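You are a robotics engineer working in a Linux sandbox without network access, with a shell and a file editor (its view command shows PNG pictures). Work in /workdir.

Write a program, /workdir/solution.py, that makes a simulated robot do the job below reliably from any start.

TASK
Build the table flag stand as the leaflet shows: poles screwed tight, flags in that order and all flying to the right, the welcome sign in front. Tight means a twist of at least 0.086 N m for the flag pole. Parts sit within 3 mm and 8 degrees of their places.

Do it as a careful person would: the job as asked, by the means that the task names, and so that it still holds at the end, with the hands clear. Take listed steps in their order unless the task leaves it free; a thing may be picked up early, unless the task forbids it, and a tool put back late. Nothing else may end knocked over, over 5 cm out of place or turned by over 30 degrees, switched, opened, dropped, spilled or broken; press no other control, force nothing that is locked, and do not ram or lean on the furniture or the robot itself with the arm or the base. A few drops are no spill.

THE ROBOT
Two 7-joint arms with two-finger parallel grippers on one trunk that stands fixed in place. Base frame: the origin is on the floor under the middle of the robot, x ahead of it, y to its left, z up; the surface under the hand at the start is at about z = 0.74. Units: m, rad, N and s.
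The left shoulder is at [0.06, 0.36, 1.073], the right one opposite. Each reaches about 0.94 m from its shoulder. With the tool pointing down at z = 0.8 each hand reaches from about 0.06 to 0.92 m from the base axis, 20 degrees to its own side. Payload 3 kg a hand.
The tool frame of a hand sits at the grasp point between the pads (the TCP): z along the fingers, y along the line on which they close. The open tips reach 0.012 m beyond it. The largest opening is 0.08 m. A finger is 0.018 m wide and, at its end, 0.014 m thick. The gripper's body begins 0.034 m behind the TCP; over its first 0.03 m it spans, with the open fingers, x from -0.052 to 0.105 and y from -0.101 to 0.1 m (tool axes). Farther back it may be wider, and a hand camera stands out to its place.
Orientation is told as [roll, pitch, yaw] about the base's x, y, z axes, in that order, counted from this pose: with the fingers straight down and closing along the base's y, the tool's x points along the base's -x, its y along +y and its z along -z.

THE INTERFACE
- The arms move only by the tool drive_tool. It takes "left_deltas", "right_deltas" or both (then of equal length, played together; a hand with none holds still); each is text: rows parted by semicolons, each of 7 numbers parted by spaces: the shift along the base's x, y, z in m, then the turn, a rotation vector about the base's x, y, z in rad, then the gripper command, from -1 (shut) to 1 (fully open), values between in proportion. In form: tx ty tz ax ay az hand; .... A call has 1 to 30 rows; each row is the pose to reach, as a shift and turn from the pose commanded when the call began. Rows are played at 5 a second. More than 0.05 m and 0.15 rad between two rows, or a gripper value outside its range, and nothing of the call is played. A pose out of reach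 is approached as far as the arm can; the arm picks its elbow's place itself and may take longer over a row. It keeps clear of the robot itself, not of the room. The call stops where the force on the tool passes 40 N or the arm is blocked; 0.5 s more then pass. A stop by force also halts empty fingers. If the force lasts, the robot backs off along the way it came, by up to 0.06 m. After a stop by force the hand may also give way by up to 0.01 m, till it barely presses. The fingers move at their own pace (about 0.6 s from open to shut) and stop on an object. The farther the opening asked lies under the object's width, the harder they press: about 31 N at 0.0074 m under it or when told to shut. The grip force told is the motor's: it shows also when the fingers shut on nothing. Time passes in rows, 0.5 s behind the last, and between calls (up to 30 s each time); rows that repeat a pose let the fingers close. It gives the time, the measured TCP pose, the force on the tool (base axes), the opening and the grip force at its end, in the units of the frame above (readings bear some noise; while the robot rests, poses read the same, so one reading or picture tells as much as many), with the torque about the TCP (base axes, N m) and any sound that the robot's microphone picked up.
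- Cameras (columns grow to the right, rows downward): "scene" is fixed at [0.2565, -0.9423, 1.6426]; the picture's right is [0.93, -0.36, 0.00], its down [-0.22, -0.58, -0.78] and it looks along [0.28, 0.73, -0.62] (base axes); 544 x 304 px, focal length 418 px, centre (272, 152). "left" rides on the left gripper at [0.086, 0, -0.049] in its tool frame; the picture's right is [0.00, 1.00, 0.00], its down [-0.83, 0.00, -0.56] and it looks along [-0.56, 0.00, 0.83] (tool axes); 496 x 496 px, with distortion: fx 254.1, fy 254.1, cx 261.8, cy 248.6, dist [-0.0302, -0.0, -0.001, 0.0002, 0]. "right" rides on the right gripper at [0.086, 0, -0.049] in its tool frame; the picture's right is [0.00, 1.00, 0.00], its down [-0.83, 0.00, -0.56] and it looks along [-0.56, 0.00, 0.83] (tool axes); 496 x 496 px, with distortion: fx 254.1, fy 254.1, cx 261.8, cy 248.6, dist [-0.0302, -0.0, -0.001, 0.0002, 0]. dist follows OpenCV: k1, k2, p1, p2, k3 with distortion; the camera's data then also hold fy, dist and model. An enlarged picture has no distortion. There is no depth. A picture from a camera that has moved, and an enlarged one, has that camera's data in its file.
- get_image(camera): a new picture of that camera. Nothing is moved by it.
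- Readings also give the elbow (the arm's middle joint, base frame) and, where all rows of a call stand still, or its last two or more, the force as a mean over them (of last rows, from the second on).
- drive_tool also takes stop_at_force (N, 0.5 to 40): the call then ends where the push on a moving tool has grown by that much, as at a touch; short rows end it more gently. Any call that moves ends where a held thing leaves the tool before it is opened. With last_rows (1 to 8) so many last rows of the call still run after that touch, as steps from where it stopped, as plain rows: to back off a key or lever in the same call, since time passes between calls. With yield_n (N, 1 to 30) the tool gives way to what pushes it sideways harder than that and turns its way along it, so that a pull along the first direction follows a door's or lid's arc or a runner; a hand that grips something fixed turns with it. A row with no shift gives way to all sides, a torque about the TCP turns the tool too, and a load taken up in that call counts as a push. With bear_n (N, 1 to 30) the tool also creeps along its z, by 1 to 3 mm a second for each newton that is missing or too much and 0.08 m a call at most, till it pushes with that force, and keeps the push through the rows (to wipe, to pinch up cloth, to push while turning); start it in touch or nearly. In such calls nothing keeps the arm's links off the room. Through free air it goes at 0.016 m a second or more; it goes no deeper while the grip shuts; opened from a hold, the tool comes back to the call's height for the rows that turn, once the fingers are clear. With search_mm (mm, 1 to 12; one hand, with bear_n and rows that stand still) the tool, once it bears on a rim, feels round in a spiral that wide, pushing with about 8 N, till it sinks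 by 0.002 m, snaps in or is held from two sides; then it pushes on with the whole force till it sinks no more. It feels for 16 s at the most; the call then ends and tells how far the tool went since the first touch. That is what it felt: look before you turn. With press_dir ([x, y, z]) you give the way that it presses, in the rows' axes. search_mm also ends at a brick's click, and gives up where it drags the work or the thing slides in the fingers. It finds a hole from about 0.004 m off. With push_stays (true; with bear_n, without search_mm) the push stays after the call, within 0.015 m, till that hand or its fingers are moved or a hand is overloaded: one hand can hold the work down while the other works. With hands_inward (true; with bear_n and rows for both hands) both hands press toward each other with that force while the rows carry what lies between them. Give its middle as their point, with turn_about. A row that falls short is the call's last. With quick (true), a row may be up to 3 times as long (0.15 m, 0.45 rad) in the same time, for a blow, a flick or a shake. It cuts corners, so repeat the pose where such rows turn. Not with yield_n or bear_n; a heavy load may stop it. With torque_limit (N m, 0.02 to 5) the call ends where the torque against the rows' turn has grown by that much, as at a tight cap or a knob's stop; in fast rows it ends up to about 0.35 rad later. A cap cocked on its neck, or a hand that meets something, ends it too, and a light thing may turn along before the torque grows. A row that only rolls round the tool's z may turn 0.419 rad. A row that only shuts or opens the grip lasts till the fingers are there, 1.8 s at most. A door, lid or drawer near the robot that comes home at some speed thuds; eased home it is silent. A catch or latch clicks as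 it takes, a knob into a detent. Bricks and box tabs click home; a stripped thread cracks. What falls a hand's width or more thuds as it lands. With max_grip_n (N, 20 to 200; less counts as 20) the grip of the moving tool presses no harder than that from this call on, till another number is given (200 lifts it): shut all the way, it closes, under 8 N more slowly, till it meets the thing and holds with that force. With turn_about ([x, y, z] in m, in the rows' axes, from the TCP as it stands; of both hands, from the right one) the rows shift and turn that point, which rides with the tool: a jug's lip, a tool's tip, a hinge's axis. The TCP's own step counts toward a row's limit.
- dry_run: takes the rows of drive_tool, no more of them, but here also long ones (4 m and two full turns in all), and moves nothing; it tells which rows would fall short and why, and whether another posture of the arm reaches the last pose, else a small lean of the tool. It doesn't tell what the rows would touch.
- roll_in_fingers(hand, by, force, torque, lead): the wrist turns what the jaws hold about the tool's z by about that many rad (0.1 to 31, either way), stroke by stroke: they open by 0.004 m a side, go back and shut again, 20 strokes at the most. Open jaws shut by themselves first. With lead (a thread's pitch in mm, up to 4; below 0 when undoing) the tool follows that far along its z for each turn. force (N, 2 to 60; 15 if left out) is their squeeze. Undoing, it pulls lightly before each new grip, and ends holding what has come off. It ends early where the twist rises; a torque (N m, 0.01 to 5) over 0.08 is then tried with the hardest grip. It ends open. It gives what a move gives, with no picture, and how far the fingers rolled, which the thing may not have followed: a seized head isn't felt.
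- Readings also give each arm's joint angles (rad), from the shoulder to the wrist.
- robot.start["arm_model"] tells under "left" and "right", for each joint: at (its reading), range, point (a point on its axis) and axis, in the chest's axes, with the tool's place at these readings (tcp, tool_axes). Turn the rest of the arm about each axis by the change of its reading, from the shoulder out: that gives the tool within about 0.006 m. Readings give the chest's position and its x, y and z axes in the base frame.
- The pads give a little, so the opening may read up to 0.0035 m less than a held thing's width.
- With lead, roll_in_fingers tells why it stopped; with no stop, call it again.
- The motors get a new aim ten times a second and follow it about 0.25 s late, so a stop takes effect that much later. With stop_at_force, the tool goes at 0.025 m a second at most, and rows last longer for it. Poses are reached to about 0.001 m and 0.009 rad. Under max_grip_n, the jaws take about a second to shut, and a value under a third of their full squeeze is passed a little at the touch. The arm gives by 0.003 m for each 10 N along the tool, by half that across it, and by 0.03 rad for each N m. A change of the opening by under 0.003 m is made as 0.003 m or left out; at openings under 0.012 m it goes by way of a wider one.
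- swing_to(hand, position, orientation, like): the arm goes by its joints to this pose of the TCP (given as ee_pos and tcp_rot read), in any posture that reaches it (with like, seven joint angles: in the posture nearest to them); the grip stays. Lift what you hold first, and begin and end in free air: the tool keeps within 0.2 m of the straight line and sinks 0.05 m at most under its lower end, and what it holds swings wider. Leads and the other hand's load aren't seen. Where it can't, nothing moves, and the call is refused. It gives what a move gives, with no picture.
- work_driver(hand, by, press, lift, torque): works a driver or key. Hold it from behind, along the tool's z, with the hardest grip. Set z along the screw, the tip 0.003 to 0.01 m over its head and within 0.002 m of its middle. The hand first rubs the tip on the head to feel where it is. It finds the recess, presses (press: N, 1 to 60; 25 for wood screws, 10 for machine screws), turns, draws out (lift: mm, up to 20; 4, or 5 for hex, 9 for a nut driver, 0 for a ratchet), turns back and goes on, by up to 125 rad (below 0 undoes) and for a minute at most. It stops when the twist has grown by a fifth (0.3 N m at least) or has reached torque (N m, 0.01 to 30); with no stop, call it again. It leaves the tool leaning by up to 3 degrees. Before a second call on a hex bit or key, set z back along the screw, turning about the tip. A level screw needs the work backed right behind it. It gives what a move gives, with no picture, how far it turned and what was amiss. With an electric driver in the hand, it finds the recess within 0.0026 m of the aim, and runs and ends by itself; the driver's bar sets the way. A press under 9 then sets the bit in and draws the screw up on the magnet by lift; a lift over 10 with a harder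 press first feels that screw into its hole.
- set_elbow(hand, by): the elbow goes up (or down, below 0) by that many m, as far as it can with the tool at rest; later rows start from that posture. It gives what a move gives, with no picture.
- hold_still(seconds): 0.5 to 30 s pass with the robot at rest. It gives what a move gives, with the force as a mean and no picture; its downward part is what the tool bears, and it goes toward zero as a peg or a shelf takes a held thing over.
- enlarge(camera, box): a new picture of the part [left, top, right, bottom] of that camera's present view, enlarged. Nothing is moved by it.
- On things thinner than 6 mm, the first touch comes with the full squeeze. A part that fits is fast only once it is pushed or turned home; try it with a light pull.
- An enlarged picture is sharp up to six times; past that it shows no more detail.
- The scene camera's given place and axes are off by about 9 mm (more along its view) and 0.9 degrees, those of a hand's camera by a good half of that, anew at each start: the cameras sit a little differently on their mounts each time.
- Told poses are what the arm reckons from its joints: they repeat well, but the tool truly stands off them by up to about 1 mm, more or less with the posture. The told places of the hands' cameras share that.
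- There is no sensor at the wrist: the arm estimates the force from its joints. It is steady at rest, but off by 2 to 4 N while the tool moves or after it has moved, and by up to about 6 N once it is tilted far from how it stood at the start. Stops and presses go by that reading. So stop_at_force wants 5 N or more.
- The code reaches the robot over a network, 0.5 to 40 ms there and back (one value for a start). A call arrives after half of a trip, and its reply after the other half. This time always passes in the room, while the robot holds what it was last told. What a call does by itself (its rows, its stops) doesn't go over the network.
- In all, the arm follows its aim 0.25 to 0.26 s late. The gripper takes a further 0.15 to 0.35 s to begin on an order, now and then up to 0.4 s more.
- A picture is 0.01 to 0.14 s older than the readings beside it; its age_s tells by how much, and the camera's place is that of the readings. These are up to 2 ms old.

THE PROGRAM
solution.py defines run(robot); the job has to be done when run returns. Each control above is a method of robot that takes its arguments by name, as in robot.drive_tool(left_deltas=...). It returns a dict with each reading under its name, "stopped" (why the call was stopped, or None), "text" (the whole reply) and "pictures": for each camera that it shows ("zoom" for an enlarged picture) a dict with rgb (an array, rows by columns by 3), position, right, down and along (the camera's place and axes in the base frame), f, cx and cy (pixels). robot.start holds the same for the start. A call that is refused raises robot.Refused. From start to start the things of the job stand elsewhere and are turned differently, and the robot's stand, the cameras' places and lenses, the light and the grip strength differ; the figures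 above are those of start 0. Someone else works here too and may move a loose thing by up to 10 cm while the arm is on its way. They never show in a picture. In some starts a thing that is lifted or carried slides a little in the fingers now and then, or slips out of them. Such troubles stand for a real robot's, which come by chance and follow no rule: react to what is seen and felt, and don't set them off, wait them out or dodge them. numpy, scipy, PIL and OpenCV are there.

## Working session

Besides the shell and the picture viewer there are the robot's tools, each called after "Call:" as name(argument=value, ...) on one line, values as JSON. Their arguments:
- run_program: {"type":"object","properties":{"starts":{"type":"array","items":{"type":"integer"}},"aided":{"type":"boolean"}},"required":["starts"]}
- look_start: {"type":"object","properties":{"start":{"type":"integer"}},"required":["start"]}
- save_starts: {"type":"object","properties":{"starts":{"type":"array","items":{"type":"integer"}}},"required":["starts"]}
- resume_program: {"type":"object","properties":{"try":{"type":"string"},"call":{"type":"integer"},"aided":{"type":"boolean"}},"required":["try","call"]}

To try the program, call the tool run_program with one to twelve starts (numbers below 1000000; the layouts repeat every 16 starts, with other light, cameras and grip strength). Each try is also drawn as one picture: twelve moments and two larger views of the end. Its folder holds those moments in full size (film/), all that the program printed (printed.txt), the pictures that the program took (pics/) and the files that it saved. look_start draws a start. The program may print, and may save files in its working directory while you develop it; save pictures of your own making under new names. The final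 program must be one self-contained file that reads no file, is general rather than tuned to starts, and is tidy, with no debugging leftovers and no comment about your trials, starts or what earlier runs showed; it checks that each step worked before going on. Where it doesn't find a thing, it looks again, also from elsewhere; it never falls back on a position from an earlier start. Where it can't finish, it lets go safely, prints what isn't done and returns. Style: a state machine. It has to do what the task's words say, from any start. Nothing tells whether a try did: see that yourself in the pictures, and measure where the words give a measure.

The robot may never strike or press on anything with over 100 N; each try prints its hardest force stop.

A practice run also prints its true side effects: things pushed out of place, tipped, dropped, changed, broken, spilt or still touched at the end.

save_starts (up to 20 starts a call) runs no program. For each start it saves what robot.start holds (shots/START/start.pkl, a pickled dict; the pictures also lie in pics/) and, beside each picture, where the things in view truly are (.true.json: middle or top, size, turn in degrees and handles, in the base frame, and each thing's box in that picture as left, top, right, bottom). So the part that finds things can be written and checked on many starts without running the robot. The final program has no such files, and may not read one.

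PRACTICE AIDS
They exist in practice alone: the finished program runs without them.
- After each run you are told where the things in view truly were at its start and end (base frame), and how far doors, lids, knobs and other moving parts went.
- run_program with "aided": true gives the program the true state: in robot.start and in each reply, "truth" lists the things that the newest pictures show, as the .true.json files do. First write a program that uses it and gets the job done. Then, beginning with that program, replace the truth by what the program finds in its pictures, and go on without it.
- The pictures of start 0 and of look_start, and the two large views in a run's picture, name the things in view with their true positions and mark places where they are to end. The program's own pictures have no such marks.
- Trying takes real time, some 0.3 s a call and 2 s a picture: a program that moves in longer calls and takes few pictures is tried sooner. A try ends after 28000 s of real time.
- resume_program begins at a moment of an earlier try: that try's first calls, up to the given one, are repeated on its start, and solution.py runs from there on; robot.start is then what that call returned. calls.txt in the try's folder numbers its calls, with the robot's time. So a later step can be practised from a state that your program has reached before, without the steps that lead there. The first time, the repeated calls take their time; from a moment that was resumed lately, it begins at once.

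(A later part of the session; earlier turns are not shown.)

```bash
cd /workdir; cat src/j_work.py
```

```text
# ------------------------------------------------------------------ skills

# How far a part may shift (mm) and turn (mrad) in the fingers: across the pads, through them, and along its own z.
PLAY = {"rosette": (2, 0.3, 2, 5, 30, 0), "pole": (0.6, 0.3, 3, 5, 30, 0), "flag": (0.5, 0.3, 3, 5, 80, 40),
        "finial": (0.3, 0.3, 3, 15, 15, 0)}
FLAG_TURNS = sorted(np.arange(-6, 7) * 0.05, key=abs)       # by which a flag may have turned on its peg or pole


class Worker:
    """The motions and measurements that the job is made of."""

    def __init__(self, robot):
        self.robot = robot
        self.arms = [Arm(robot, name) for name in HANDS]
        self.scene = Scene()
        self.planner = Planner(self.scene, self.arms)
        self.aim = None     # the arm that was sent somewhere last, and the pose
        self.load = None    # the part that is held
        self.holder = None  # the arm that holds it
        self.grip = None
        self.fumbles = 0    # the setbacks since it was taken

    @property
    def load_pose(self):
        return self.holder.pose @ self.grip.inverse()

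    # -------- getting about

    def hang(self, arm):
        """How far below the tool's point the hand and its load can reach."""
        if arm is not self.holder:
            return 0.06
        return max(0.06, np.linalg.norm(SKINS[self.load.kind] - self.grip.p, axis=1).max())

    def make_way(self, arm):
        for other in self.arms:
            if other is not arm:
                self.park(other)

    def travel(self, arm, goal):
        """Goes to a pose on a low way, if that has room, else over everything."""
        self.make_way(arm)
        self.aim = arm, goal
        if arm is self.holder:
            poses = self.planner.carry(arm, self.load, self.grip, goal)
        else:
            poses = arm.line(arm.pose, goal, Arm.NEAR)
            if flat_distance(arm.pose.p, goal.p) > 0.15 or effort(arm, poses, arm.asked, self.scene.points()) > EASY:
                poses = None
        arm.follow((poses or self.swing_over(arm, goal)) + [goal])

    def swing_over(self, arm, goal):
        """Rises and swings over everything until it stands above a pose.  Returns the way down to it."""
        first, last = (overhead(arm, pose, self.hang(arm)) for pose in (arm.pose, goal))
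        stop = arm.play(arm.line(arm.pose, first, 0.025) + arm.line(first, arm.upright(first), Arm.TRAVEL))
        if arm.pose.p[2] < first.p[2] - 0.02:
            raise Trouble(f"the {arm.name} arm could not rise ({stop})")
        arm.swing_to(arm.upright(last))
        return arm.line(arm.pose, last, Arm.TRAVEL) + arm.line(last, goal, 0.025)

    def aloft(self, arm, x, y, yaw=0.0):
        """Goes to a pose high over the table, unless it is there."""
        goal = arm.upright(overhead(arm, Pose([x, y, 1.12], tool_frame(yaw)), self.hang(arm)))
        if np.linalg.norm(arm.pose.p - goal.p) > 0.01:
            self.swing_over(arm, goal)

    def park(self, arm):
        wall = self.scene.wall[0, 1] if len(self.scene.wall) else 0.56
        self.aloft(arm, 0.36, min(0.6 * arm.side, wall - 0.16))

    def back_off(self, arm):
        """Takes the hand a little way out of whatever it was doing."""
        if arm.asked == 0 and not arm.loaded:
            arm.jaws(min(arm.opening + 16 * MM, Arm.OPEN))
        if arm.pose.p[2] < CRUISE + 0.11:
            away = arm.pose.raised(0.09) if arm.loaded and arm.pose.lean < 0.7 else backed(arm.pose, 0.09)
            arm.play(arm.line(arm.pose, away, 8 * MM))

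    # -------- measuring

    def screens(self, views, thing):
        """The pieces of other things that may hide a thing, or be taken for it."""
        def distances(other):
            return np.linalg.norm(other.points.mean(0) - [view.eye.p for view in views], axis=1)

        return [piece for other in self.scene.things if other is not thing and other.kind not in FIXTURES + ("peg",)
                and (other.golden and thing.golden or any(distances(other) < distances(thing))) for piece in other.pieces]

    def measure(self, views, thing, spread, reach, screens=None, guesses=None, pivot=ORIGIN, shape=None):
        """A thing's pose in some pictures, from the best of some guesses; Trouble if it isn't there."""
        screens, fits = self.screens(views, thing) if screens is None else screens, []
        for guess in guesses or [thing.pose]:
            fits.append(fit(views, shape or thing.shape, guess, thing.feature, spread, reach, screens, pivot))
            if fits[-1][1] > 0.95 and thing.kind != "sign":
                break
        pose, quality = max(fits, key=lambda found: found[1])
        thing.doubts = 0 if quality >= 0.5 else thing.doubts + 1
        if thing.doubts:
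            raise Trouble(f"a {thing.kind} is not where it was expected")
        return pose

    def sight(self, arm, thing, reach):
        """Measures a standing thing from where the hand is."""
        points = thing.points
        view = arm.look(points[points[:, 2] > points[:, 2].max() - 0.06], reach + (3 if thing.kind in ROUND else 12) * MM)
        spread = {"flag": (8, 8, 0.3, 3, 3, 100), "sign": (8, 8, 0.3, 3, 0, 20),
                  "pole": (5, 5, 0.3, 8, 8, 0)}.get(thing.kind, (8, 8, 0.2, 0, 0, 0))
        if thing.post is not None:      # its place is known, but it may sit too high
            spread = (1.5, 1.5, 3) + spread[3:]
        turns = {"flag": FLAG_TURNS, "sign": np.arange(-4, 5) * 0.025}.get(thing.kind, (0.0,))
        shape = SIGN_EDGE if thing.kind == "sign" else thing.shape
        peg = self.scene.peg_under(thing) if thing.kind == "flag" else None
        thing.pose = self.measure([view], thing, spread, reach, guesses=[spun(thing.pose, angle) for angle in turns], shape=shape)
        if peg:
            peg.pose = Pose(thing.pose.p)

    def sight_post(self, view, target):
        """Measures where a post stands, by its flag if it has one and then by its topmost part."""
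        scene, post = self.scene, target.post
        flag = scene.find("flag", post)
        screens = [piece for other in scene.things if other.post != post and other.golden or other is self.load
                   for piece in other.pieces]
        if flag:
            found = self.measure([view], flag, (6, 6, 0.2, 0, 0, 60), 8 * MM, screens)
            scene.shift_post(post, found.p - flag.pose.p)
            flag.pose = found
            screens += flag.pieces
        tip = POLE_LENGTH * UP if target.kind == "pole" else np.zeros(3)
        lean = 3 if target.kind == "pole" else 0
        found = self.measure([view], target, (6, 6, 0.05, lean, lean, 0), (2 if flag else 8) * MM, screens, pivot=Pose(tip))
        scene.shift_post(post, found(tip) - target.pose(tip))

    def fit_load(self, views, axis, turns, play, shape, screens):
        """Measures how the held part sits in the fingers; it may have slid along an axis, and turned between the pads."""
        tool, part = self.holder.pose, self.load
        across = unit(np.cross(tool.R[:, 1], axis))
        frame = Pose(tool.p, np.c_[across, np.cross(axis, across), axis])
        own, fits = frame.inverse() @ self.load_pose, []
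        for slide, (pitch, yaw) in itertools.product((0, 6 * MM, 12 * MM), turns):
            guess = frame.nudged([0, 0, -slide, 0, pitch, yaw]) @ own
            left_out = [guess(piece) for piece in part.shape[len(shape):]]
            pose, quality = fit(views, shape, guess, part.feature, play, 6 * MM, screens + left_out, own.inverse())
            fits.append((quality - 0.1 * bool(fits), pose))
            if fits[-1][0] > 0.85:
                break
        quality, pose = max(fits, key=lambda found: found[0])
        if quality < 0.5:
            raise Trouble(f"the {part.kind} has shifted in the fingers")
        part.pose, self.grip = pose, pose.inverse() @ tool

    def check_load(self, views):
        """Measures the held part in pictures of its own hand."""
        part, turns = self.load, [(0, 0)]
        part.pose = self.load_pose
        if part.kind == "flag":
            droop = np.sign(-self.grip.R[1, 1] * (self.grip.p[0] - 0.045))
            turns = list(itertools.product((0, 0.15 * droop, 0.3 * droop), (0, -0.06, 0.06)))
        shape = part.shape[:1] if part.kind == "finial" else part.shape     # the ball mirrors the hand, and has no clear outline
        self.fit_load(views, part.pose.R[:, 2], turns, PLAY[part.kind], shape, self.screens(views, part))

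    def look_round(self, arm, points):
        """Pictures of some points under the hand: from where it is and, if it has room to turn, from the side."""
        views, room = [arm.look(points, 8 * MM)], self.scene.points()
        ways = [arm.line(arm.pose, spun(arm.pose, angle), Arm.NEAR) for angle in (1.3, -1.3, 0.8, -0.8)]
        cost, way = cheapest((effort(arm, way[::-3], arm.asked, room) - len(way) / 5, way) for way in ways)
        if cost < EASY:
            arm.follow(way)
            views.append(arm.look(points, 8 * MM))
        return views

    def check_seat(self, arm, part):
        """Measures a mounted part under the hand.  Returns how far it is too high, and turned."""
        seat = self.scene.seat(part.kind, part.post)
        if part.kind == "sign":
            views, shape, screens = [self.sight_slot(arm, part)], SIGN_IN_SLOT, []
            part.pose, spread = self.scene.seat(part.kind, part.post), (1, 0.4, 3, 80, 20, 3)
        else:
            views, shape, screens = self.look_round(arm, np.r_[part.points, seat(SKINS[part.kind])]), part.shape, None
            play, lean = (0.5, 2)[len(views) - 1], {"pole": 4, "flag": 10, "finial": 25}.get(part.kind, 0)
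            spread = (play, play, 3, lean, lean, 80 * (part.kind == "flag"))
        places = [part.pose] + [Pose(seat.p, part.pose.R)] * int(part.pose.p[2] > seat.p[2] + 4 * MM)
        guesses = [spun(pose, angle) for pose in places for angle in (FLAG_TURNS if part.kind == "flag" else (0,))]
        found = self.measure(views, part, spread, 6 * MM, screens, guesses, shape=shape)
        part.pose = Pose(found.p, yawed(found.yaw))
        return found.p[2] - seat.p[2], 0.0 if part.kind in ROUND else wrap(found.yaw - seat.yaw)

    def rack_risen(self, view):
        """Whether the rack has come up with the hand: it then hides the table round its place."""
        corners = self.scene.find("rack").pose(RACK_SURROUND)
        ring = np.concatenate([np.linspace(a, b, 40) for a, b in zip(corners, np.roll(corners, 1, 0))])
        pixels = np.float32(np.clip(view.project(ring), -9, 999))[None]
        clear = 1 - view.cover(view.hand_pieces())
        seen, wood = (cv2.remap(np.float32(mask), pixels, None, cv2.INTER_NEAREST).sum()
                      for mask in (clear, clear * is_light_wood(*view.tints())))
        return wood > 0.45 * (seen + 5)

    def look_at_load(self):
        points = self.load_pose(SKINS[self.load.kind])
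        return self.holder.look(np.r_[points, points - 10 * MM * UP], 10 * MM)

    def vantage(self, arm, poses, target):
        """Of some poses of the tool, a free one from which the target and the load show against a plain background."""
        tip = target.points[target.points[:, 2].argmax()]
        golden = np.concatenate([thing.points for thing in self.scene.things if thing.golden and thing is not self.load])
        golden = golden[np.linalg.norm(golden[:, :2] - target.pose.p[:2], axis=1) > 20 * MM]
        points = self.scene.points(self.load)

        def cost(pose):
            eye = (pose @ MOUNT).p
            rays = (golden - eye) / np.linalg.norm(golden - eye, axis=1, keepdims=True)
            apart = [np.linalg.norm(rays - unit(point - eye), axis=1).min() for point in (tip, (pose @ self.grip.inverse()).p)]
            return effort(arm, [pose], arm.asked, points) + 3 * math.exp(-apart[0] / 0.04) + 2 * math.exp(-apart[1] / 0.06)

        return min(poses, key=cost)

    # -------- taking and leaving

    def come_down(self, arm, goal, height):
        """Comes to a pose from straight above, ready to stop at a touch."""
        arm.move(goal.raised(height))
        for force in (9, 12):
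            if not arm.feel(goal.p - arm.pose.p, Arm.GENTLE, force):
                return arm.settle(goal, 0.6 * MM)
        raise Trouble("the fingers met something on their way down")

    def grasp(self, arm, thing, grasp):
        """Looks at a part from close by and shuts the fingers on it."""
        grip, expected = thing.pose.inverse() @ grasp, thing.pose
        arm.asked = WIDE[thing.kind]
        self.travel(arm, arm.pulled_in(grasp.raised(0.055)))
        self.sight(arm, thing, 14 * MM)
        if thing.kind == "pole":
            tip = POLE_LENGTH * UP
            thing.pose = Pose(thing.pose(tip) - tip, expected.R)
        grasp = Pose(thing.pose.p, yawed(thing.pose.yaw)) @ grip
        self.come_down(arm, grasp, thing.points[:, 2].max() - grasp.p[2] + 20 * MM)
        self.shut_on(arm, thing, grip, grasp)

    def shut_on(self, arm, thing, grip, grasp):
        """Shuts the fingers, which have been brought to a grasp, and makes the part their load."""
        if arm.jaws(0.0):       # the tips have caught on the floor
            arm.move(backed(arm.pose, MM))
            arm.jaws(0.0)
        if not arm.holds():
            thing.doubts += thing is not self.load
            raise Trouble(f"the fingers missed the {thing.kind}")
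        if self.holder:
            self.holder.loaded = False
        self.grip = grip @ Pose(grasp.inverse()(arm.pose.p) * (1, 0, 1))     # the pads centre the part
        self.load, self.holder, self.fumbles, arm.loaded = thing, arm, 0, True

    def take(self, arm, thing, grasp):
        on_peg = self.scene.peg_under(thing)
        self.grasp(arm, thing, grasp)
        arm.move(arm.pose.raised({"flag": 0.05, "pole": 0.04, "sign": 0.02}.get(thing.kind, 0.03)), 8 * MM)
        if thing.kind != "sign":
            view = self.look_at_load()
            if on_peg and self.rack_risen(view):
                self.let_down()
                raise Trouble(f"the {thing.kind} is jammed on its peg")
            self.check_load([view])

    def unload(self, pose, post=None):
        """Notes that the held part now rests at a pose, on the table or on a post."""
        self.load.pose, self.load.post, self.holder.loaded = pose, post, False
        self.load = self.holder = self.grip = None

    def lose_load(self):
        """Notes that the held part has gone down from where it was: onto its post, or astray."""
        part = self.load
        self.unload(self.load_pose)
        part.post, part.fetched, part.pushes = self.scene.post_under(part), False, 0
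        if part.post is None:
            part.pose, part.doubts = part.pose.raised(TABLE - part.points[:, 2].min()), 1
        else:
            part.pose = self.scene.seat(part.kind, part.post)

    def check_hold(self):
        arm = self.holder
        arm.loaded = False
        arm.jaws(0.0)
        arm.loaded = arm.holds()
        if not arm.loaded:
            self.lose_load()

    def lower(self, level, step):
        """Lowers the held part until its foot is at a level, or rests on something.  Returns what is missing."""
        for force in (8, 11):
            way = self.load_pose.p[2] - level
            if way > 0.8 * MM:
                self.holder.feel(-way * UP, step, force)
        return self.load_pose.p[2] - level

    def put_down(self):
        """Stands the held part on the table, where it can be taken again for its post."""
        arm, part = self.holder, self.load
        pose = self.planner.put_down(arm, part, self.grip)
        over = pose.raised(0.035 + abs(self.grip.p[0]) / 2)     # a plate that is held off its middle may droop
        self.travel(arm, over @ self.grip)
        if part.kind != "sign":
            self.check_load([self.look_at_load()])
        arm.move(over.raised(-0.01) @ self.grip, 8 * MM)
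        if self.lower(TABLE + 5 * MM, 2 * MM) < 2 * MM:
            self.lower(TABLE + (-1.5 if part.kind == "sign" else 0.1) * MM, Arm.CREEP)     # the sign's height is not measured
        self.unload(Pose(at_height(self.load_pose.p, TABLE), yawed(self.load_pose.yaw)))
        part.fetched = True
        for _ in range(0 if part.kind in ROUND else 2):     # a plate on its edge falls over if it is let go at once
            arm.jaws(arm.opening + 3.3 * MM)
        arm.jaws(WIDE[part.kind])
        arm.move(arm.pose.raised(0.055), 10 * MM)
        self.sight(arm, part, 8 * MM)

    def swing(self, flag, angle):
        """Pushes a flag round on its peg, until its panel is within reach."""
        goal = flag.pose.yaw + angle
        _, arm, poses = self.planner.swing_stroke(flag, angle)
        arm.asked = 0.0
        self.travel(arm, arm.pulled_in(poses[0].raised(0.055)))
        expected = flag.pose
        self.sight(arm, flag, 14 * MM)
        mend = Pose(flag.pose.p, yawed(flag.pose.yaw)) @ expected.inverse()
        poses = [Pose(mend(pose.p), pose.R) for pose in poses]
        self.come_down(arm, poses[0], 18 * MM)
        arm.follow(poses, stop_at_force=14)
        flag.pose = Pose(flag.pose.p, yawed(goal))
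        off = 4 * MM * flag.pose.R[:, 1]
        arm.follow([arm.pose.shifted(off)] + arm.line(arm.pose.shifted(off), arm.pose.shifted(off + 0.055 * UP), Arm.NEAR))
        self.sight(arm, flag, 8 * MM)

    # -------- rescuing

    def reach_in(self, arm, grasp):
        """Comes to a grasp along the fingers.  If their tips are near a floor there, they feel for it and stay just off it."""
        ready, gap = backed(grasp, 25 * MM), box_gap(grasp, finger_boxes(arm.asked), floor=self.scene.floor(grasp.p))
        beyond = max(gap, 0) + 2.5 * MM if gap < 3 * MM else 0.0
        arm.move(ready, 10 * MM)
        arm.settle(ready, 0.6 * MM)
        for force, back, step in ((9, 6 * MM, Arm.GENTLE), (7, -beyond, Arm.CREEP), (10, 1.5 * MM, Arm.CREEP)):
            if grasp.inverse()(arm.pose.p)[2] < -back - 0.5 * MM:
                arm.feel(backed(grasp, back).p - arm.pose.p, step, force)
        deepest = arm.pose
        if grasp.inverse()(deepest.p)[2] < -4.5 * MM:
            raise Trouble("the fingers met something on their way in")
        for _ in range(6 if beyond else 0):
            if arm.pose.p[2] < deepest.p[2] + 0.3 * MM:
                arm.move(arm.pose.raised(0.6 * MM))

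    def pick_up(self, arm, thing, grasp, width):
        """Looks at a fallen part from close by, pinches it and lifts it."""
        grip, level = thing.pose.inverse() @ grasp, thing.pose.inverse() @ Pose(grasp.p)
        arm.asked = width + PINCH_ROOM
        self.travel(arm, arm.pulled_in(backed(grasp, 0.06)))
        thing.pose = self.measure([arm.look(thing.points, 10 * MM)], thing, (4, 4, 0.3, 5, 5, 40), 6 * MM, pivot=level)
        grasp = thing.pose @ grip
        self.reach_in(arm, grasp)
        self.shut_on(arm, thing, grip, grasp)
        if abs(arm.opening + MM - width) > 3.5 * MM:
            self.lose_load()
            raise Trouble(f"the fingers have a wrong hold of the {thing.kind}")
        arm.move(arm.pose.raised(0.05), 6 * MM)

    def push(self, arm, thing, start, end):
        """Pushes or drags a fallen part along with shut fingers, as far as it goes with ease."""
        arm.asked, way = 0.0, end.p - start.p
        self.travel(arm, arm.pulled_in(backed(start, 0.06)))
        thing.doubts, thing.pushes = 1, thing.pushes + 1
        self.reach_in(arm, start)
        if footprint_depth(thing.corners, start([[0, 0, 12 * MM]]))[0] > 10 * MM:
            arm.feel(-8 * MM * UP)
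            arm.play([arm.pose] * 3 + arm.line(arm.pose, arm.pose.shifted(way), Arm.GENTLE), bear_n=6)
            clear = arm.pose.raised(4 * MM)
        else:
            arm.feel(way, Arm.GENTLE, 9)
            clear = arm.pose.shifted(-3 * MM * unit(way))
        thing.pose = thing.pose.shifted(at_height(arm.pose.p - start.p, 0))
        arm.follow([clear] + arm.line(clear, backed(clear, 0.06), 8 * MM))

    def hand_over(self):
        """Lets the other hand take the held part from above, so that it can be stood up."""
        giver, part = self.holder, self.load
        taker = next(arm for arm in self.arms if arm is not giver)
        pose, take = self.planner.hand_over(giver, taker, part, self.grip)
        self.travel(giver, pose @ self.grip)
        taker.asked, grasp = WIDE[part.kind], self.load_pose @ take
        self.aim = taker, grasp @ Pose([0, -0.025, -0.06])
        taker.follow(self.swing_over(taker, backed(grasp, 0.15)))
        if part.kind != "sign":     # it can't slide far in a pinch by its edges, and shows badly against the white hand
            views = []
            for side in (-0.025, 0.025):
                taker.move(grasp @ Pose([0, side, -0.06]))
                views.append(taker.look(self.load_pose(SKINS[part.kind]), 15 * MM))
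            tips = [giver.pose(piece) for piece in box_pieces(finger_boxes(giver.opening)[::2])]
            turns = [(pitch, 0) for pitch in (0, 0.15, -0.15, 0.3, -0.3)]
            self.fit_load(views, -giver.pose.R[:, 2], turns, (3, 2, 3, 20, 80, 20), part.shape, tips)
            grasp = self.load_pose @ take
        taker.move(backed(grasp, 0.06))
        self.reach_in(taker, grasp)
        self.shut_on(taker, part, take, grasp)
        giver.jaws(giver.opening + PINCH_ROOM)
        giver.move(backed(giver.pose, 0.04), 5 * MM, stop_at_force=12)
        giver.move(backed(giver.pose, 0.11))

    def lay_down(self):
        """Lays the held part on the table, however it sits in the fingers."""
        arm = self.holder
        self.travel(arm, self.planner.lay_down(arm, self.load, self.grip).raised(self.hang(arm)))
        self.let_down()

    def let_down(self):
        """Lowers the held part onto whatever is under it, and leaves it there."""
        arm = self.holder
        arm.play(arm.line(arm.pose, arm.pose.raised(TABLE - arm.pose.p[2]), Arm.GENTLE), stop_at_force=9)
        self.lose_load()
        self.back_off(arm)

    # -------- fitting

    def line_up(self, post):
        """Brings the held part just over its post, by a picture that shows both.  Returns the pose of its seat."""
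        arm, part, scene = self.holder, self.load, self.scene
        kind = part.kind
        cost, seated = self.planner.delivery(arm, kind, self.grip, post, part)
        if cost == math.inf:
            raise Trouble(f"the {kind} can't be brought to its post")
        axes = yawed((seated @ self.grip.inverse()).yaw)
        entry = ENTRIES[kind] - SEATS[kind]
        target = scene.find({"rosette": "stud", "pole": "rosette"}.get(kind, "pole"), post)
        over = Pose(scene.seat(kind, post).p, axes).raised(entry + 20 * MM) @ self.grip
        self.travel(arm, self.vantage(arm, [over @ Pose([0, y, 0]) for y in (-0.02, 0.02, -0.03, 0.03, -0.04, 0.04)], target))

        part.pose = self.load_pose
        own = SKINS[kind]
        foot = part.pose(own[(own[:, 2] < 0.06) & (np.linalg.norm(own[:, :2], axis=1) < 0.02)])
        top = target.points[target.points[:, 2] > target.points[:, 2].max() - 0.025]
        view = arm.look(np.r_[foot, top], 9 * MM)
        self.check_load([view] if kind == "rosette" else [view, self.look_at_load()])
        self.sight_post(view, target)
        seat = Pose(scene.seat(kind, post).p, axes)
        if kind == "pole":
            over = view.tool.shifted(seat.raised(entry).p - part.pose.p)
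        else:
            over = seat.raised(entry) @ self.grip
        high, low = over.raised(15 * MM), over.raised(2 * MM)
        arm.follow(arm.line(arm.pose, high, Arm.NEAR) + arm.line(high, low, 7 * MM))
        arm.settle(low, point=self.grip.inverse().p)
        return seat

    def thread_on(self, post):
        """Gets the held part's hole onto its post.  Returns the pose of its seat."""
        arm, kind = self.holder, self.load.kind
        inside = BASE_TOP + ENTRIES[kind] - 4 * MM
        for attempt in range(3):
            seat = self.line_up(post)
            arm.feel(-8 * MM * UP)
            if self.load_pose.p[2] > inside:
                arm.play([arm.pose] * 6, bear_n=5, **({"search_mm": 3} if attempt else {}))
            if self.load_pose.p[2] < inside:
                return seat
            arm.move(arm.pose.raised(20 * MM))
        raise Trouble(f"the {kind} does not go onto its post")

    def drive_home(self, seat, post):
        """Brings the held part, which is on its post, down to its seat and leaves it there."""
        arm, part = self.holder, self.load
        if part.kind == "finial":
            arm.play([arm.pose] * 10, bear_n=20)
        elif part.kind != "pole":
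            missing = self.lower(seat.p[2] + 0.5 * MM, Arm.GENTLE)
            if missing > ENTRIES[part.kind] - SEATS[part.kind] - 9 * MM:
                raise Trouble(f"the {part.kind} sticks on its post")
            if missing > 4 * MM:    # it is jammed in the fingers; once let go it lines up with its post
                seat = seat.raised(missing)
        self.unload(seat, post)
        if part.kind == "pole":
            self.spin(arm, part)
        arm.jaws(WIDE[part.kind])
        arm.move(arm.pose.raised(0.05), 10 * MM)

    def spin(self, arm, pole):
        """Spins a pole down its thread by its tip, until the twist rises."""
        for _ in range(4):
            stop = arm.call(self.robot.roll_in_fingers, hand=arm.name, by=31, force=30, torque=0.1, lead=1.0)
            arm.asked = arm.opening
            pole.spun += arm.reply.get("fingers rolled", 0.0)
            if stop and "twist" not in stop and "too hard" not in stop:
                raise Trouble(f"the pole could not be spun ({stop})")
            if pole.spun > (0.5 if stop else 1.4) * THREAD_TURN:     # weak fingers slip on the tip before the twist rises
                return
            if stop:    # the thread has caught too soon
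                arm.call(self.robot.roll_in_fingers, hand=arm.name, by=-pole.spun - 1, force=30, lead=-1.0)
                pole.spun = 0.0
        raise Trouble("the pole does not run down its thread")

    def reseat(self, arm, part, grasp):
        """Takes hold of a part that sits badly on its post, turns it the right way and drives it home."""
        post = part.post
        self.grasp(arm, part, grasp)
        seat, pose = self.scene.seat(part.kind, post), self.load_pose
        angle = wrap(seat.yaw - pose.yaw) if part.kind == "flag" else 0.0
        arm.follow([spun(pose, share * angle) @ self.grip for share in np.linspace(0, 1, 2 + int(abs(angle) / 0.08))])
        self.drive_home(seat, post)

    def sight_slot(self, arm, sign):
        """A picture of the sign and of the slot, whose place is measured by the nearest rosette."""
        scene = self.scene
        rosette = min((scene.find("rosette", post) for post in (1, 2)), key=lambda it: flat_distance(it.pose.p, (arm.pose @ MOUNT).p))
        view = arm.look(np.r_[sign.points, rosette.points], 8 * MM)
        shift = self.measure([view], rosette, (3, 3, 0.3, 0, 0, 0), 5 * MM, scene.find("pole", rosette.post).pieces).p - rosette.pose.p
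        for post in POSTS:
            scene.shift_post(post, shift)
        return view

    def slot_in(self, post):
        """Sets the held sign's foot into the slot's mouth, and raises the sign until it drops in."""
        arm, sign, scene = self.holder, self.load, self.scene
        centred = grip_for("sign", 0.0 if self.grip.R[1, 1] > 0 else math.pi)
        self.travel(arm, backed(scene.slot @ LEANING_SIGN @ self.grip, 0.06))
        arm.move(backed(arm.pose, -0.045), 8 * MM)
        for attempt in range(5):
            sign.pose = self.load_pose
            view = self.sight_slot(arm, sign)
            sign.pose, clearness = edge_on_sign(view, view.tool @ centred.inverse())
            if clearness < 0.48:
                raise Trouble("the sign has shifted in the fingers")
            self.grip = sign.pose.inverse() @ view.tool
            mouth = scene.slot @ LEANING_SIGN
            if attempt and np.all(np.abs(mouth.inverse()(sign.pose.p)) < (0.9 * MM, 1.3 * MM, 2 * MM)):
                break
            ready = backed(mouth @ self.grip, 5 * MM)
            arm.move(backed(arm.pose, 5 * MM * bool(attempt)))
            arm.move(ready, 5 * MM)
            arm.settle(ready)
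            arm.feel(5.7 * MM * ready.R[:, 2], force=8)
        else:
            raise Trouble("the sign does not find the slot")
        poses = righting(scene.slot, self.grip)
        self.unload(scene.seat("sign", post), post)
        arm.jaws(WIDE["sign"])
        arm.follow(arm.line(arm.pose, poses[0], 2 * MM) + poses + poses[-1:] * 4, stop_at_force=15)
        arm.move(backed(arm.pose, 0.06), 8 * MM)

    def wrench(self, pole):
        """Tightens a pole by its thick shaft, where the fingers have twice the lever, until they slip."""
        for arm, stroke in self.planner.wrench_strokes(pole):
            arm.asked, outside = 30 * MM, withdrawn(stroke[0], 0.06)
            self.make_way(arm)
            way = self.swing_over(arm, outside)
            if arm.can_follow(way + arm.line(outside, stroke[0], Arm.NEAR) + stroke):
                break
        else:
            raise Trouble("there is no room to tighten a pole")
        self.aim = arm, outside
        arm.follow(way + [outside])
        self.measure([arm.look(pole.points, 8 * MM)], pole, (3, 3, 3, 3, 3, 0), 6 * MM, [])
        for _ in range(2):
            arm.move(stroke[0], 10 * MM)
            arm.settle(stroke[0], 0.6 * MM)
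            arm.jaws(0.0)
            if not 8 * MM < arm.opening < 14 * MM:
                raise Trouble("the fingers missed the pole's shaft")
            stop = arm.play([Pose(arm.pose.p, pose.R @ stroke[0].R.T @ arm.pose.R) for pose in stroke])
            arm.jaws(30 * MM)
            if stop:
                raise Trouble(f"the tightening stroke was cut short ({stop})")
        arm.move(stroke[0], 10 * MM)
        arm.move(outside)
```

```bash
cd /workdir; cat src/a_head.py src/b_shapes.py src/e_arm.py; cat o_log.py o_r.py
```

```text
"""Builds the table flag stand that the leaflet shows.

The program is a state machine (see Job at the end).  Everything is found with the
two hand cameras: a survey gives rough places, and every grasp and every fit is
measured again from close by, by laying a model's outline onto the pictures.
Lengths are in metres unless a name or a comment says mm.
"""
import collections
import enum
import functools
import itertools
import math

import cv2
import numpy as np
from scipy.optimize import least_squares
from scipy.spatial import ConvexHull, KDTree
from scipy.spatial.transform import Rotation

MM = 0.001
UP = np.array([0.0, 0.0, 1.0])
HANDS = ("left", "right")


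# ------------------------------------------------------------------ geometry

def turn(vector):
    """The rotation matrix of a rotation vector."""
    return cv2.Rodrigues(np.asarray(vector, float))[0]


def turn_of(matrix):
    """The rotation vector of a rotation matrix."""
    return Rotation.from_matrix(matrix).as_rotvec()


def yawed(yaw):
    return turn([0.0, 0.0, yaw])


def tool_frame(yaw=0.0, pitch=0.0, roll=0.0):
    """The tool's axes as columns; with no pitch and roll the fingers point down."""
    return Rotation.from_euler("xyz", [roll, pitch, yaw]).as_matrix() @ np.diag([-1.0, 1.0, -1.0])


def wrap(angle):
    return (angle + math.pi) % (2 * math.pi) - math.pi


def unit(vector):
    return vector / np.linalg.norm(vector)


def flat_distance(a, b):
    return float(np.hypot(a[0] - b[0], a[1] - b[1]))


def at_height(point, z):
    return np.array([point[0], point[1], z], float)


class Pose:
    """A place and a set of axes."""

    def __init__(self, p, R=None):
        self.p = np.array(p, float)
        self.R = np.eye(3) if R is None else np.array(R, float)

    def __call__(self, points):
        return np.asarray(points, float) @ self.R.T + self.p

    def __matmul__(self, other):
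        return Pose(self(other.p), self.R @ other.R)

    def inverse(self):
        return Pose(-self.R.T @ self.p, self.R.T)

    def shifted(self, shift):
        return Pose(self.p + shift, self.R)

    def raised(self, height):
        return self.shifted(height * UP)

    def nudged(self, x):
        """Shifted by x[:3] and turned by x[3:], both along its own axes."""
        return self @ Pose(x[:3], turn(x[3:]))

    @property
    def yaw(self):
        return math.atan2(-self.R[0, 1], self.R[1, 1])

    @property
    def lean(self):
        return math.acos(min(1.0, abs(self.R[2, 2])))


ORIGIN = Pose([0, 0, 0])


def spun(pose, angle):
    """A pose turned about its own z."""
    return Pose(pose.p, pose.R @ yawed(angle))

# ------------------------------------------------------------------ the parts
# A shape is a list of convex pieces, each given by its corners.

def lathe(*rings, sides=36):
    """A round piece from (radius, height) pairs in mm."""
    a = np.linspace(0, 2 * math.pi, sides, endpoint=False)
    return MM * np.concatenate([np.c_[r * np.cos(a), r * np.sin(a), np.full(sides, z)] for r, z in rings])


def brick(x, y, z):
    """A box from its limits in mm."""
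    return MM * np.array(list(itertools.product(x, y, z)), float)


TABLE = 0.74
TABLE_WIDTH = 1.25
ROSETTE_HEIGHT = 9 * MM
ROSETTE = [lathe((17, 0), (17, 7.5), (15.5, 9))]
BALL_HEIGHT = 22.8 * MM
FINIAL = [lathe((6.6, 0), (6.6, 14), (4.6, 16)),
          lathe(*[(8 * math.cos(a), 22.8 + 8 * math.sin(a)) for a in np.linspace(-1.5, 1.5, 17)])]
POLE_LENGTH = 185 * MM
SHOULDER_HEIGHT = 115 * MM
POLE = [lathe((8, 0), (8, 28), (6, 32)), lathe((5.9, 32), (5.9, 115)), lathe((2.8, 115), (2.8, 182.6), (1.7, 185))]
FLAG_HEIGHT = 56 * MM
FLAG = [lathe((5.65, 0), (5.65, 56)), brick((5, 85), (-0.7, 0.7), (0, 56))]
SIGN_HEIGHT = 36 * MM
SIGN = [brick((-60, 60), (-1.5, 1.5), (0, 36))]
SIGN_IN_SLOT = [brick((-60, 60), (-1.5, 1.5), (10, 36))]
SIGN_EDGE = [brick((-60, 60), (-1.5, 1.5), (36,))]

# The base's frame lies on its top face: x to the right and y to the back, seen from the front.
BASE = [brick((-190, 190), (-45, 45), (-30, 0))]
BASE_TOP = TABLE + 30 * MM
STUD_HEIGHT = 19.2 * MM
STUD = [lathe((3, 0), (3, 17.4), (2, 19.2))]
STUD_PLACES = MM * np.array([[x, 8.0, 0.0] for x in (-150, -50, 50, 150)])
THREAD_TURN = 25.0      # in rad, from where a pole rests on its stud until it is down
SLOT_PLACE = MM * np.array([0.0, -31.0, 0.0])
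SLOT_DEPTH = 10 * MM

BLOCK = [brick((-70, 70), (-70, 70), (-6, 24))]
BLOCK_TOP = TABLE + 30 * MM
BLOCK_FLOOR = TABLE + 6 * MM
BLOCK_HOLES = MM * np.array([[x, y, 0.0] for x in (-35, 35) for y in (-35, 35)])

# The rack's frame lies at the foot of its first flag, with x along the flags and y to the back.
RACK = [brick((-25, 115), (-68, 143), (-16, 0))]
RACK_SURROUND = MM * np.array([(-37, -80, 0), (127, -80, 0), (127, 155, 0), (-37, 155, 0)])
RACK_TOP = TABLE + 16 * MM
PEG = [lathe((2.6, 0), (2.6, 25))]
SIGN_IN_RACK = MM * np.array([45.0, -45.0, -10.0])

# As the leaflet shows them, from left to right.
FLAG_ORDER = ("blue", "yellow", "red", "green")

# Tints as (log red/green, log green/blue), counted from the grey of the table.
FLAG_TINTS = {"green": (-0.75, 0.48), "red": (1.08, 0.08), "yellow": (0.26, 1.42), "blue": (-0.33, -0.56)}


# ------------------------------------------------------------------ the arms

UPPER_ARM, FOREARM, HAND_LENGTH = 0.327, 0.393, 0.207


class Trouble(Exception):
    """A step did not go as it should; the job looks again and has another try."""


class Arm:
    """One arm with its gripper and its camera.  Its poses are told in the frame that the camera sees."""

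    TRAVEL, NEAR, GENTLE, CREEP = 40 * MM, 15 * MM, 4 * MM, 1 * MM      # lengths of a row
    OPEN = 0.08

    def __init__(self, robot, name):
        self.robot, self.name = robot, name
        self.side = 1 if name == "left" else -1
        self.shoulder = np.array([0.06, 0.36 * self.side, 1.073])
        self.camera = Camera()
        self.skew = np.zeros(6)     # from the told pose of the tool to the one that its camera is told at
        self.asked = self.OPEN      # the opening last asked for
        self.loaded = False         # whether a part should be in the fingers
        self.shunned = []           # poses at which something has gone wrong
        self.reply = robot.start

    def reading(self, key):
        return np.array(self.reply[f"{self.name}_{key}"], float)

    @property
    def told(self):
        roll, pitch, yaw = self.reading("tcp_rot")
        return Pose(self.reading("ee_pos"), tool_frame(yaw, pitch, roll))

    @property
    def pose(self):
        told = self.told
        return Pose(told.p + self.skew[:3], turn(self.skew[3:]) @ told.R).raised(self.camera.lift)

    @property
    def opening(self):
        return float(self.reading("opening"))

    def holds(self):
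        return self.asked == 0 and self.opening > 0.15 * MM

    # -------- reach

    def azimuth(self, point):
        return math.atan2(point[1] - self.shoulder[1], point[0] - self.shoulder[0])

    def twist(self, pose):
        """A pose's tilt (a rotation vector) and how far its last joint is from the middle of its range."""
        axis = np.cross(-UP, pose.R[:, 2])
        tilt = axis / (np.linalg.norm(axis) + 1e-12) * math.acos(np.clip(-pose.R[2, 2], -1, 1))
        yaw = Pose(pose.p, turn(-tilt) @ pose.R).yaw
        return tilt, wrap(yaw - self.azimuth(pose.p) + self.side * math.pi / 4)

    def twisted(self, point, tilt, twist):
        return Pose(point, turn(tilt) @ tool_frame(twist + self.azimuth(point) - self.side * math.pi / 4))

    def wrist(self, pose, forearm=None):
        """The wrist's centre; it lies beside the tool's axis, on the side that the forearm comes from."""
        along = pose.R[:, 2]
        flange = pose.p - HAND_LENGTH * along
        back = self.shoulder - flange if forearm is None else forearm
        return flange + 0.088 * unit(back - (back @ along) * along)

    def posture(self, pose):
        """The wrist, the forearm's axis from there, and the elbow, when the elbow is as high as it can be."""
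        wrist = self.wrist(pose)
        for _ in range(2):
            way, length = unit(self.shoulder - wrist), np.linalg.norm(self.shoulder - wrist)
            out = unit(UP - way[2] * way)
            angle = math.acos(min(1.0, (FOREARM ** 2 + length ** 2 - UPPER_ARM ** 2) / (2 * FOREARM * length)))
            forearm = math.cos(angle + 0.212) * way + math.sin(angle + 0.212) * out
            wrist = self.wrist(pose, forearm)
        return wrist, forearm, wrist + FOREARM * (math.cos(angle) * way + math.sin(angle) * out)

    def wrung(self, pose, most=1.5):
        """How far the last joint is from the middle of its range; a lean to the side adds to the twist, by so much at most."""
        twist, forearm = self.twist(pose)[1], self.posture(pose)[1] @ pose.R
        return abs(twist + np.clip(wrap(math.atan2(forearm[1], forearm[0]) + self.side * math.pi / 4 - twist), -most, most))

    def forearm_roll(self, pose):
        """How far the forearm has to roll, so that the wrist bends toward a pose that leans far."""
        wrist, forearm, _ = self.posture(pose)
        inward, bend = (unit(np.cross(forearm, way) + 1e-9) for way in (self.shoulder - wrist, pose.R[:, 2]))
        return math.acos(np.clip(inward @ bend, -1, 1))

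    def joints(self, pose):
        """The joint angles that give an upright pose, with the elbow as high as it can be."""
        wrist, forearm, elbow = self.posture(pose)
        heading = self.azimuth(wrist)
        ahead = yawed(heading)[:, 0]
        lean = math.atan2((elbow - self.shoulder) @ ahead, elbow[2] - self.shoulder[2]) - 0.255
        slope = math.atan2(forearm[2], -forearm @ ahead)
        return [-self.side * heading, lean, 0.0, math.pi / 2 + slope - lean, 0.0, math.pi / 2 - slope,
                self.side * self.twist(pose)[1] - math.pi / 4]

    def slack(self, pose):
        """How much farther the arm could stretch at this pose."""
        return 0.712 - np.linalg.norm(self.wrist(pose) - self.shoulder)

    def pulled_in(self, pose):
        """The pose, moved level toward the shoulder as far as it takes to reach it with ease."""
        inward = unit(at_height(self.shoulder - pose.p, 0))
        for _ in range(60):
            if self.slack(pose) > 4 * MM:
                break
            pose = pose.shifted(5 * MM * inward)
        return pose

    def upright(self, pose):
        return self.pulled_in(self.twisted(pose.p, np.zeros(3), self.twist(pose)[1]))

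    # -------- moving

    def call(self, control, **arguments):
        """Uses one of the robot's controls; returns why it was stopped, or None."""
        self.reply = control(**arguments)
        signs = {"leant on": "it touched something", "out of reach": "it fell short"}
        stop = self.reply["stopped"] or next((why for sign, why in signs.items() if sign in self.reply["text"]), None)
        if self.loaded and (not self.holds() or "left the tool" in (stop or "")):
            raise Trouble(f"the part has slipped out of the {self.name} hand")
        return stop

    def line(self, start, goal, step):
        """The poses of the rows along a straight line, turning the way that the last joint can."""
        (tilt, twist), (last_tilt, last_twist) = self.twist(start), self.twist(goal)
        first_yaw, last_yaw = twist + self.azimuth(start.p), last_twist + self.azimuth(goal.p)
        angle = abs(last_yaw - first_yaw) + np.linalg.norm(last_tilt - tilt)
        count = max(1, math.ceil(np.linalg.norm(goal.p - start.p) / step - 1e-6), math.ceil(angle / 0.13))
        poses = []
        for share in np.arange(1, count + 1) / count:
            point = start.p + share * (goal.p - start.p)
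            poses.append(self.twisted(point, tilt + share * (last_tilt - tilt),
                                      first_yaw + share * (last_yaw - first_yaw) - self.azimuth(point)))
        return poses

    def rows(self, start, poses):
        grip = 2 * self.asked / self.OPEN - 1
        return "; ".join(" ".join(f"{value:.6f}" for value in (*(pose.p - start.p), *turn_of(pose.R @ start.R.T), grip))
                         for pose in poses)

    def play(self, poses, **options):
        """Drives through the poses; returns why it was stopped, or None."""
        start = self.pose
        for first in range(0, len(poses), 22):
            batch = poses[first:first + 22]
            stop = self.call(self.robot.drive_tool, **{f"{self.name}_deltas": self.rows(start, batch)}, **options)
            if stop:
                return stop
            start = batch[-1]
        return None

    def follow(self, poses, **options):
        """Drives through poses that should be free."""
        goal = poses[-1]
        stop = self.play(poses + [goal], **options)
        if not stop and 2.5 * MM < np.linalg.norm(self.pose.p - goal.p) < 25 * MM:
            stop = self.play(self.line(self.pose, goal, self.NEAR) + [goal], **options)
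        if stop or np.linalg.norm(self.pose.p - goal.p) > 5 * MM:
            raise Trouble(f"the {self.name} arm did not arrive ({stop or 'it fell short'})")

    def move(self, goal, step=NEAR, **options):
        self.follow(self.line(self.pose, goal, step), **options)

    def settle(self, goal, within=0.4 * MM, point=(0, 0, 0)):
        """Corrects what the last move has left at a point of the tool; by halves, since small moves overshoot."""
        for _ in range(4):
            pose = self.pose
            angle = turn_of(goal.R @ pose.R.T)
            if np.linalg.norm((goal(point) - pose(point)) * (1, 1, 0.5)) < within and np.linalg.norm(angle) < 0.008:
                return
            self.move(Pose(pose.p + 0.6 * (goal.p - pose.p), turn(0.6 * angle) @ pose.R))

    def feel(self, shift, step=CREEP, force=7):
        """Goes straight on until the tool touches something; returns whether it did."""
        start = self.pose
        stop = self.play(self.line(start, start.shifted(shift), step), stop_at_force=force)
        if stop and "force on the tool" not in stop:
            raise Trouble(f"the {self.name} arm was held up ({stop})")
        return stop is not None

    def jaws(self, opening):
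        self.asked = opening
        return self.play([self.pose] * 5)

    def swing_to(self, goal):
        """Goes by the joints to an upright pose in free air.  This also undoes the drift of the elbow."""
        stop = self.call(self.robot.swing_to, hand=self.name, position=goal.p.tolist(),
                         orientation=[0.0, 0.0, goal.yaw], like=self.joints(goal))
        if stop:
            raise Trouble(f"the {self.name} arm did not arrive ({stop})")

    def can_follow(self, poses):
        """Asks the robot whether it could drive along these poses."""
        spots = poses[::-math.ceil(len(poses) / 30)][::-1]
        answer = self.robot.dry_run(**{f"{self.name}_deltas": self.rows(self.pose, spots)})
        return not answer.get(f"{self.name} hand would fall short")

    # -------- looking

    def picture(self, box):
        picture = self.robot.enlarge(camera=self.name, box=[round(edge) for edge in box])["pictures"]["zoom"]
        view = View(picture, self.camera, self.opening)
        tool, told = view.told @ MOUNT.inverse(), self.told
        self.skew = np.r_[tool.p - told.p, turn_of(tool.R @ told.R.T)]
        return view

    def look(self, points, margin):
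        """A picture of some points and what lies within the margin round them."""
        seen = (self.pose @ MOUNT).nudged(self.camera.mend).inverse()(np.atleast_2d(points))
        depth = np.maximum(seen[:, 2:], 0.02)
        pixels, rim = 254 * seen[:, :2] / depth + (262, 249), 254 * margin / depth
        low, high = (pixels - rim).min(0), (pixels + rim).max(0)
        half = np.clip((high - low).max() / 2, 42, 247)
        middle = np.clip((low + high) / 2, half, 495 - half)
        return self.picture([*(middle - half), *(middle + half)])
import pickle,time,os,traceback
np.set_printoptions(precision=2,suppress=True,linewidth=220)
class Logged:
    def __init__(s,robot,n=0): s._r=robot; s.n=n; s.start=robot.start; s.Refused=robot.Refused; s.last=robot.start
    def __getattr__(s,k):
        f=getattr(s._r,k)
        def g(**kw):
            s.n+=1; o=f(**kw)
            if k not in('enlarge','get_image','dry_run'):
                s.last=o
                h=kw.get('hand') or ('left' if 'left_deltas' in kw else 'right'); ex={a:b for a,b in kw.items() if 'deltas' not in a and a not in('hand','position','orientation','like')}
                rows=kw.get(h+'_deltas','').split(';')
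                if VERB or ex or o['stopped']:
                    print('  #%d %s %s n%d %s p%s F%s T%s op%.1f g%.0f %s'%(s.n,k[:5],h[0],len(rows),ex or '',np.round(np.array(o[h+'_ee_pos'])*1000,1).tolist(),o[h+'_contact_force'],o[h+'_wrist_torque'],o[h+'_opening']*1000,o[h+'_grasp_force'],(o['stopped'] or '')[:60]),
                          {a:b for a,b in o.items() if not a.startswith(('left','right','chest','stopped')) and a not in('text','stopped','clock','pictures','truth')} or '')
            return o
        return g
VERB=False; LOG=[None]; FITS=[]
_fit=fit
def fit(views,shape,guess,feature,spread,reach,behind=(),pivot=ORIGIN):
    p,q=_fit(views,shape,guess,feature,spread,reach,behind,pivot)
    if spread[0]!=30 and shape is not SIGN_EDGE:
        d=guess.inverse()@p; n=LOG[0].n; v=views[-1]; name='fit_%03d_%d'%(n,len(FITS)); FITS.append(name)
        print('  %s q%.2f d%s r%s'%(name,q,d.p*1000,np.round(turn_of(d.R)*1000)))
        im=v.rgb[...,::-1].copy(); m=cv2.dilate(v.cover(v.hand_pieces()+list(behind)),np.ones((7,7),np.uint8))
        P,_=outline(v,[p(x) for x in shape],m,5.0)
        for x in v.project(P): cv2.circle(im,tuple(np.round(x).astype(int)),1,(255,0,255),-1)
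        im=im[::-1,::-1].copy(); cv2.putText(im,'%s %.2f'%(name[4:],q),(5,22),0,0.7,(255,255,255),2); cv2.imwrite(name+'.jpg',im)
        pickle.dump(dump((views,shape,guess,spread,reach,list(behind),pivot,getattr(feature,'__name__',''),[c.cell_contents for c in feature.__closure__ or ()])),open(name+'.pkl','wb'))
    return p,q
def dump(o,memo=None):
    memo={} if memo is None else memo
    if type(o) in(list,tuple): return type(o)(dump(x,memo) for x in o)
    if isinstance(o,dict): return {k:dump(v,memo) for k,v in o.items() if k not in('pictures','truth') }
    if isinstance(o,Logged): return {'@':'robot'}
    if isinstance(o,State): return {'@':'State','v':o.name}
    if isinstance(o,Plan): return {'@':'Plan','v':[dump(x,memo) for x in o]}
    if type(o).__name__ in globals() and type(o) is globals()[type(o).__name__] and hasattr(o,'__dict__') and not isinstance(o,Rotation):
        if id(o) not in memo:
            memo[id(o)]=d={'@':type(o).__name__}; d.update({k:dump(v,memo) for k,v in o.__dict__.items() if k!='views'})
        return memo[id(o)]
    return o
def undump(o,robot=None,memo=None):
    memo={} if memo is None else memo
    if isinstance(o,(list,tuple)): return type(o)(undump(x,robot,memo) for x in o)
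    if isinstance(o,dict):
        if o.get('@')=='robot': return robot
        if o.get('@')=='State': return State[o['v']]
        if o.get('@')=='Plan': return Plan(*undump(o['v'],robot,memo))
        if '@' in o:
            if id(o) not in memo:
                c=globals()[o['@']]; memo[id(o)]=x=c.__new__(c); x.__dict__.update({k:undump(v,robot,memo) for k,v in o.items() if k!='@'})
            return memo[id(o)]
        return {k:undump(v,robot,memo) for k,v in o.items()}
    return o
def checkpoint(job,name=''):
    print('== checkpoint',job.robot.n,name); pickle.dump(dump(job),open('job_%03d.pkl'%job.robot.n,'wb'))
def begin(robot):
    if 'RESUME' in globals():
        def far(x):
            rp=max((a['reply'] for a in pickle.loads(x[1])['arms']),key=lambda q:q['clock'])
            return sum(np.abs(np.subtract(rp[h+'_ee_pos'],robot.start[h+'_ee_pos'])).sum() for h in HANDS)+1e-4*abs(rp['clock']-robot.start['clock'])
        n,b=min(RESUME,key=far); print('resume',n)
        r=LOG[0]=Logged(robot,n); job=undump(pickle.loads(b),r); job.views=[]
        for a in job.arms: a.reply=robot.start
        for t in job.scene.things: t.__dict__={**Thing('pole',None).__dict__,**t.__dict__}
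        job.scene.__dict__.setdefault('front',0.3)
        return job
    LOG[0]=Logged(robot); return Job(LOG[0])
def snap(arm,name,pts,margin):
    v=arm.look(pts,margin); cv2.imwrite('snap_%03d_%s.jpg'%(LOG[0].n,name),v.rgb[::-1,::-1,::-1]); return v
STOP=lambda job,e: False
def truth(job,tag):
    o=job.robot._r.get_image(camera='scene'); job.robot.n+=1; T=list(o.get('truth') or [])
    for t in T:
        if t.get('tilt',0)>2: print('   T',t['name'],t['centre'],t.get('yaw'),t.get('tilt'))
def beliefs(job):
    for t in job.scene.things:
        if t.kind not in('stud','peg') and (t.doubts or not t.standing): print('   B',t.kind,t.colour or '',t.post,np.round(t.points.mean(0),3).tolist(),round(math.degrees(t.pose.yaw)),'lean',round(math.degrees(t.pose.lean)),'doubts %d'%t.doubts if t.doubts else '')
SUM=[]
_cs=Worker.check_seat
def check_seat(s,arm,part):
    h,t=_cs(s,arm,part); print('check',part.kind,part.post,round(h*1000,1),round(math.degrees(t),1)); return h,t
Worker.check_seat=check_seat
_ca=Job.calibrate_arm
def calibrate_arm(s,arm): _ca(s,arm); print('cal',arm.name,arm.camera.mend*1000,round(arm.camera.lift*1000,2))
Job.calibrate_arm=calibrate_arm
_lo=locate
def locate(views,thing,place,known):
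    p=_lo(views,thing,place,known); n=LOG[0].n
    pickle.dump(dump((views,thing,place,known)),open('loc_%03d.pkl'%n,'wb')); print('  locate',n,thing.kind,place,p and (p.p,round(math.degrees(p.lean))))
    return p
def save(s): pickle.dump(dump(s),open('job_%03d.pkl'%s.robot.n,'wb'))
def step(s):
    st=s.state; p=s.plan; t0=time.process_time()
    if st not in(State.SEARCH,State.LAY_OUT,State.CHECK) and (st is State.CHOOSE or not os.path.exists('job_%03d.pkl'%s.robot.n)): save(s)
    info=()
    if p.thing and st in(State.TAKE,State.SWING,State.PICK_UP,State.PUSH):
        g=p.thing.pose.inverse()@p.grasp
        info=(p.thing.colour or p.thing.kind,p.post,p.arm.name,'%.1f'%p.cost,g.p*1000,'tilt %.0f'%math.degrees(p.grasp.lean),p.width and 'w%.0f'%(p.width*1000) or '',p.end.p-p.grasp.p if p.end else '')
    print('== %d %s t%.0f w%.0f'%(s.robot.n,st.name,s.robot.last['clock'],time.time()-T0),*info)
    if st in(State.MEND,State.PICK_UP,State.PUSH,State.HAND_OVER,State.LAY_DOWN): SUM.append('%d %s'%(s.robot.n,st.name))
    try:
        nx=getattr(s,st.value)()
        if st is State.SURVEY: pickle.dump(dump((s.views,s.scene)),open('survey_%03d.pkl'%s.robot.n,'wb'))
        if st is State.SEARCH: beliefs(s)
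    except (Trouble,s.robot.Refused) as e:
        where=[f.name for f in traceback.extract_tb(e.__traceback__)][2:]
        print('!! %d %s: %s'%(s.robot.n,st.name,e),where); SUM.append('%d!%s %s: %s'%(s.robot.n,st.name,p.thing and p.thing.kind,'slip' if 'slipped' in str(e) else str(e)[:50]))
        print('   text:',[l for l in s.robot.last['text'].split('\n') if not l.startswith(('left_','right_','chest','clock'))],[s.robot.last[h+'_joint angles'] for h in HANDS])
        s.setbacks+=1
        if st is State.LAY_OUT: pickle.dump(dump((s.views,s.scene)),open('survey_%03d.pkl'%s.robot.n,'wb'))
        if STOP(s,e): s.state=State.RECOVER; save(s); return State.END
        return State.RECOVER
    if time.process_time()-t0>15: print('   cpu %.0f'%(time.process_time()-t0))
    return nx
Job.step=step
def main(job): job.run()
def run(robot):
    global T0; T0=time.time()
    job=begin(robot)
    try: main(job)
    except Exception: print(traceback.format_exc()); SUM.append('CRASH '+traceback.format_exc()[-300:])
    print('\n'*1+' '*2500); print('SUM',job.robot.n,sum(t.done for t in job.scene.things),'w%.0f'%(time.time()-T0),'; '.join(SUM))
```

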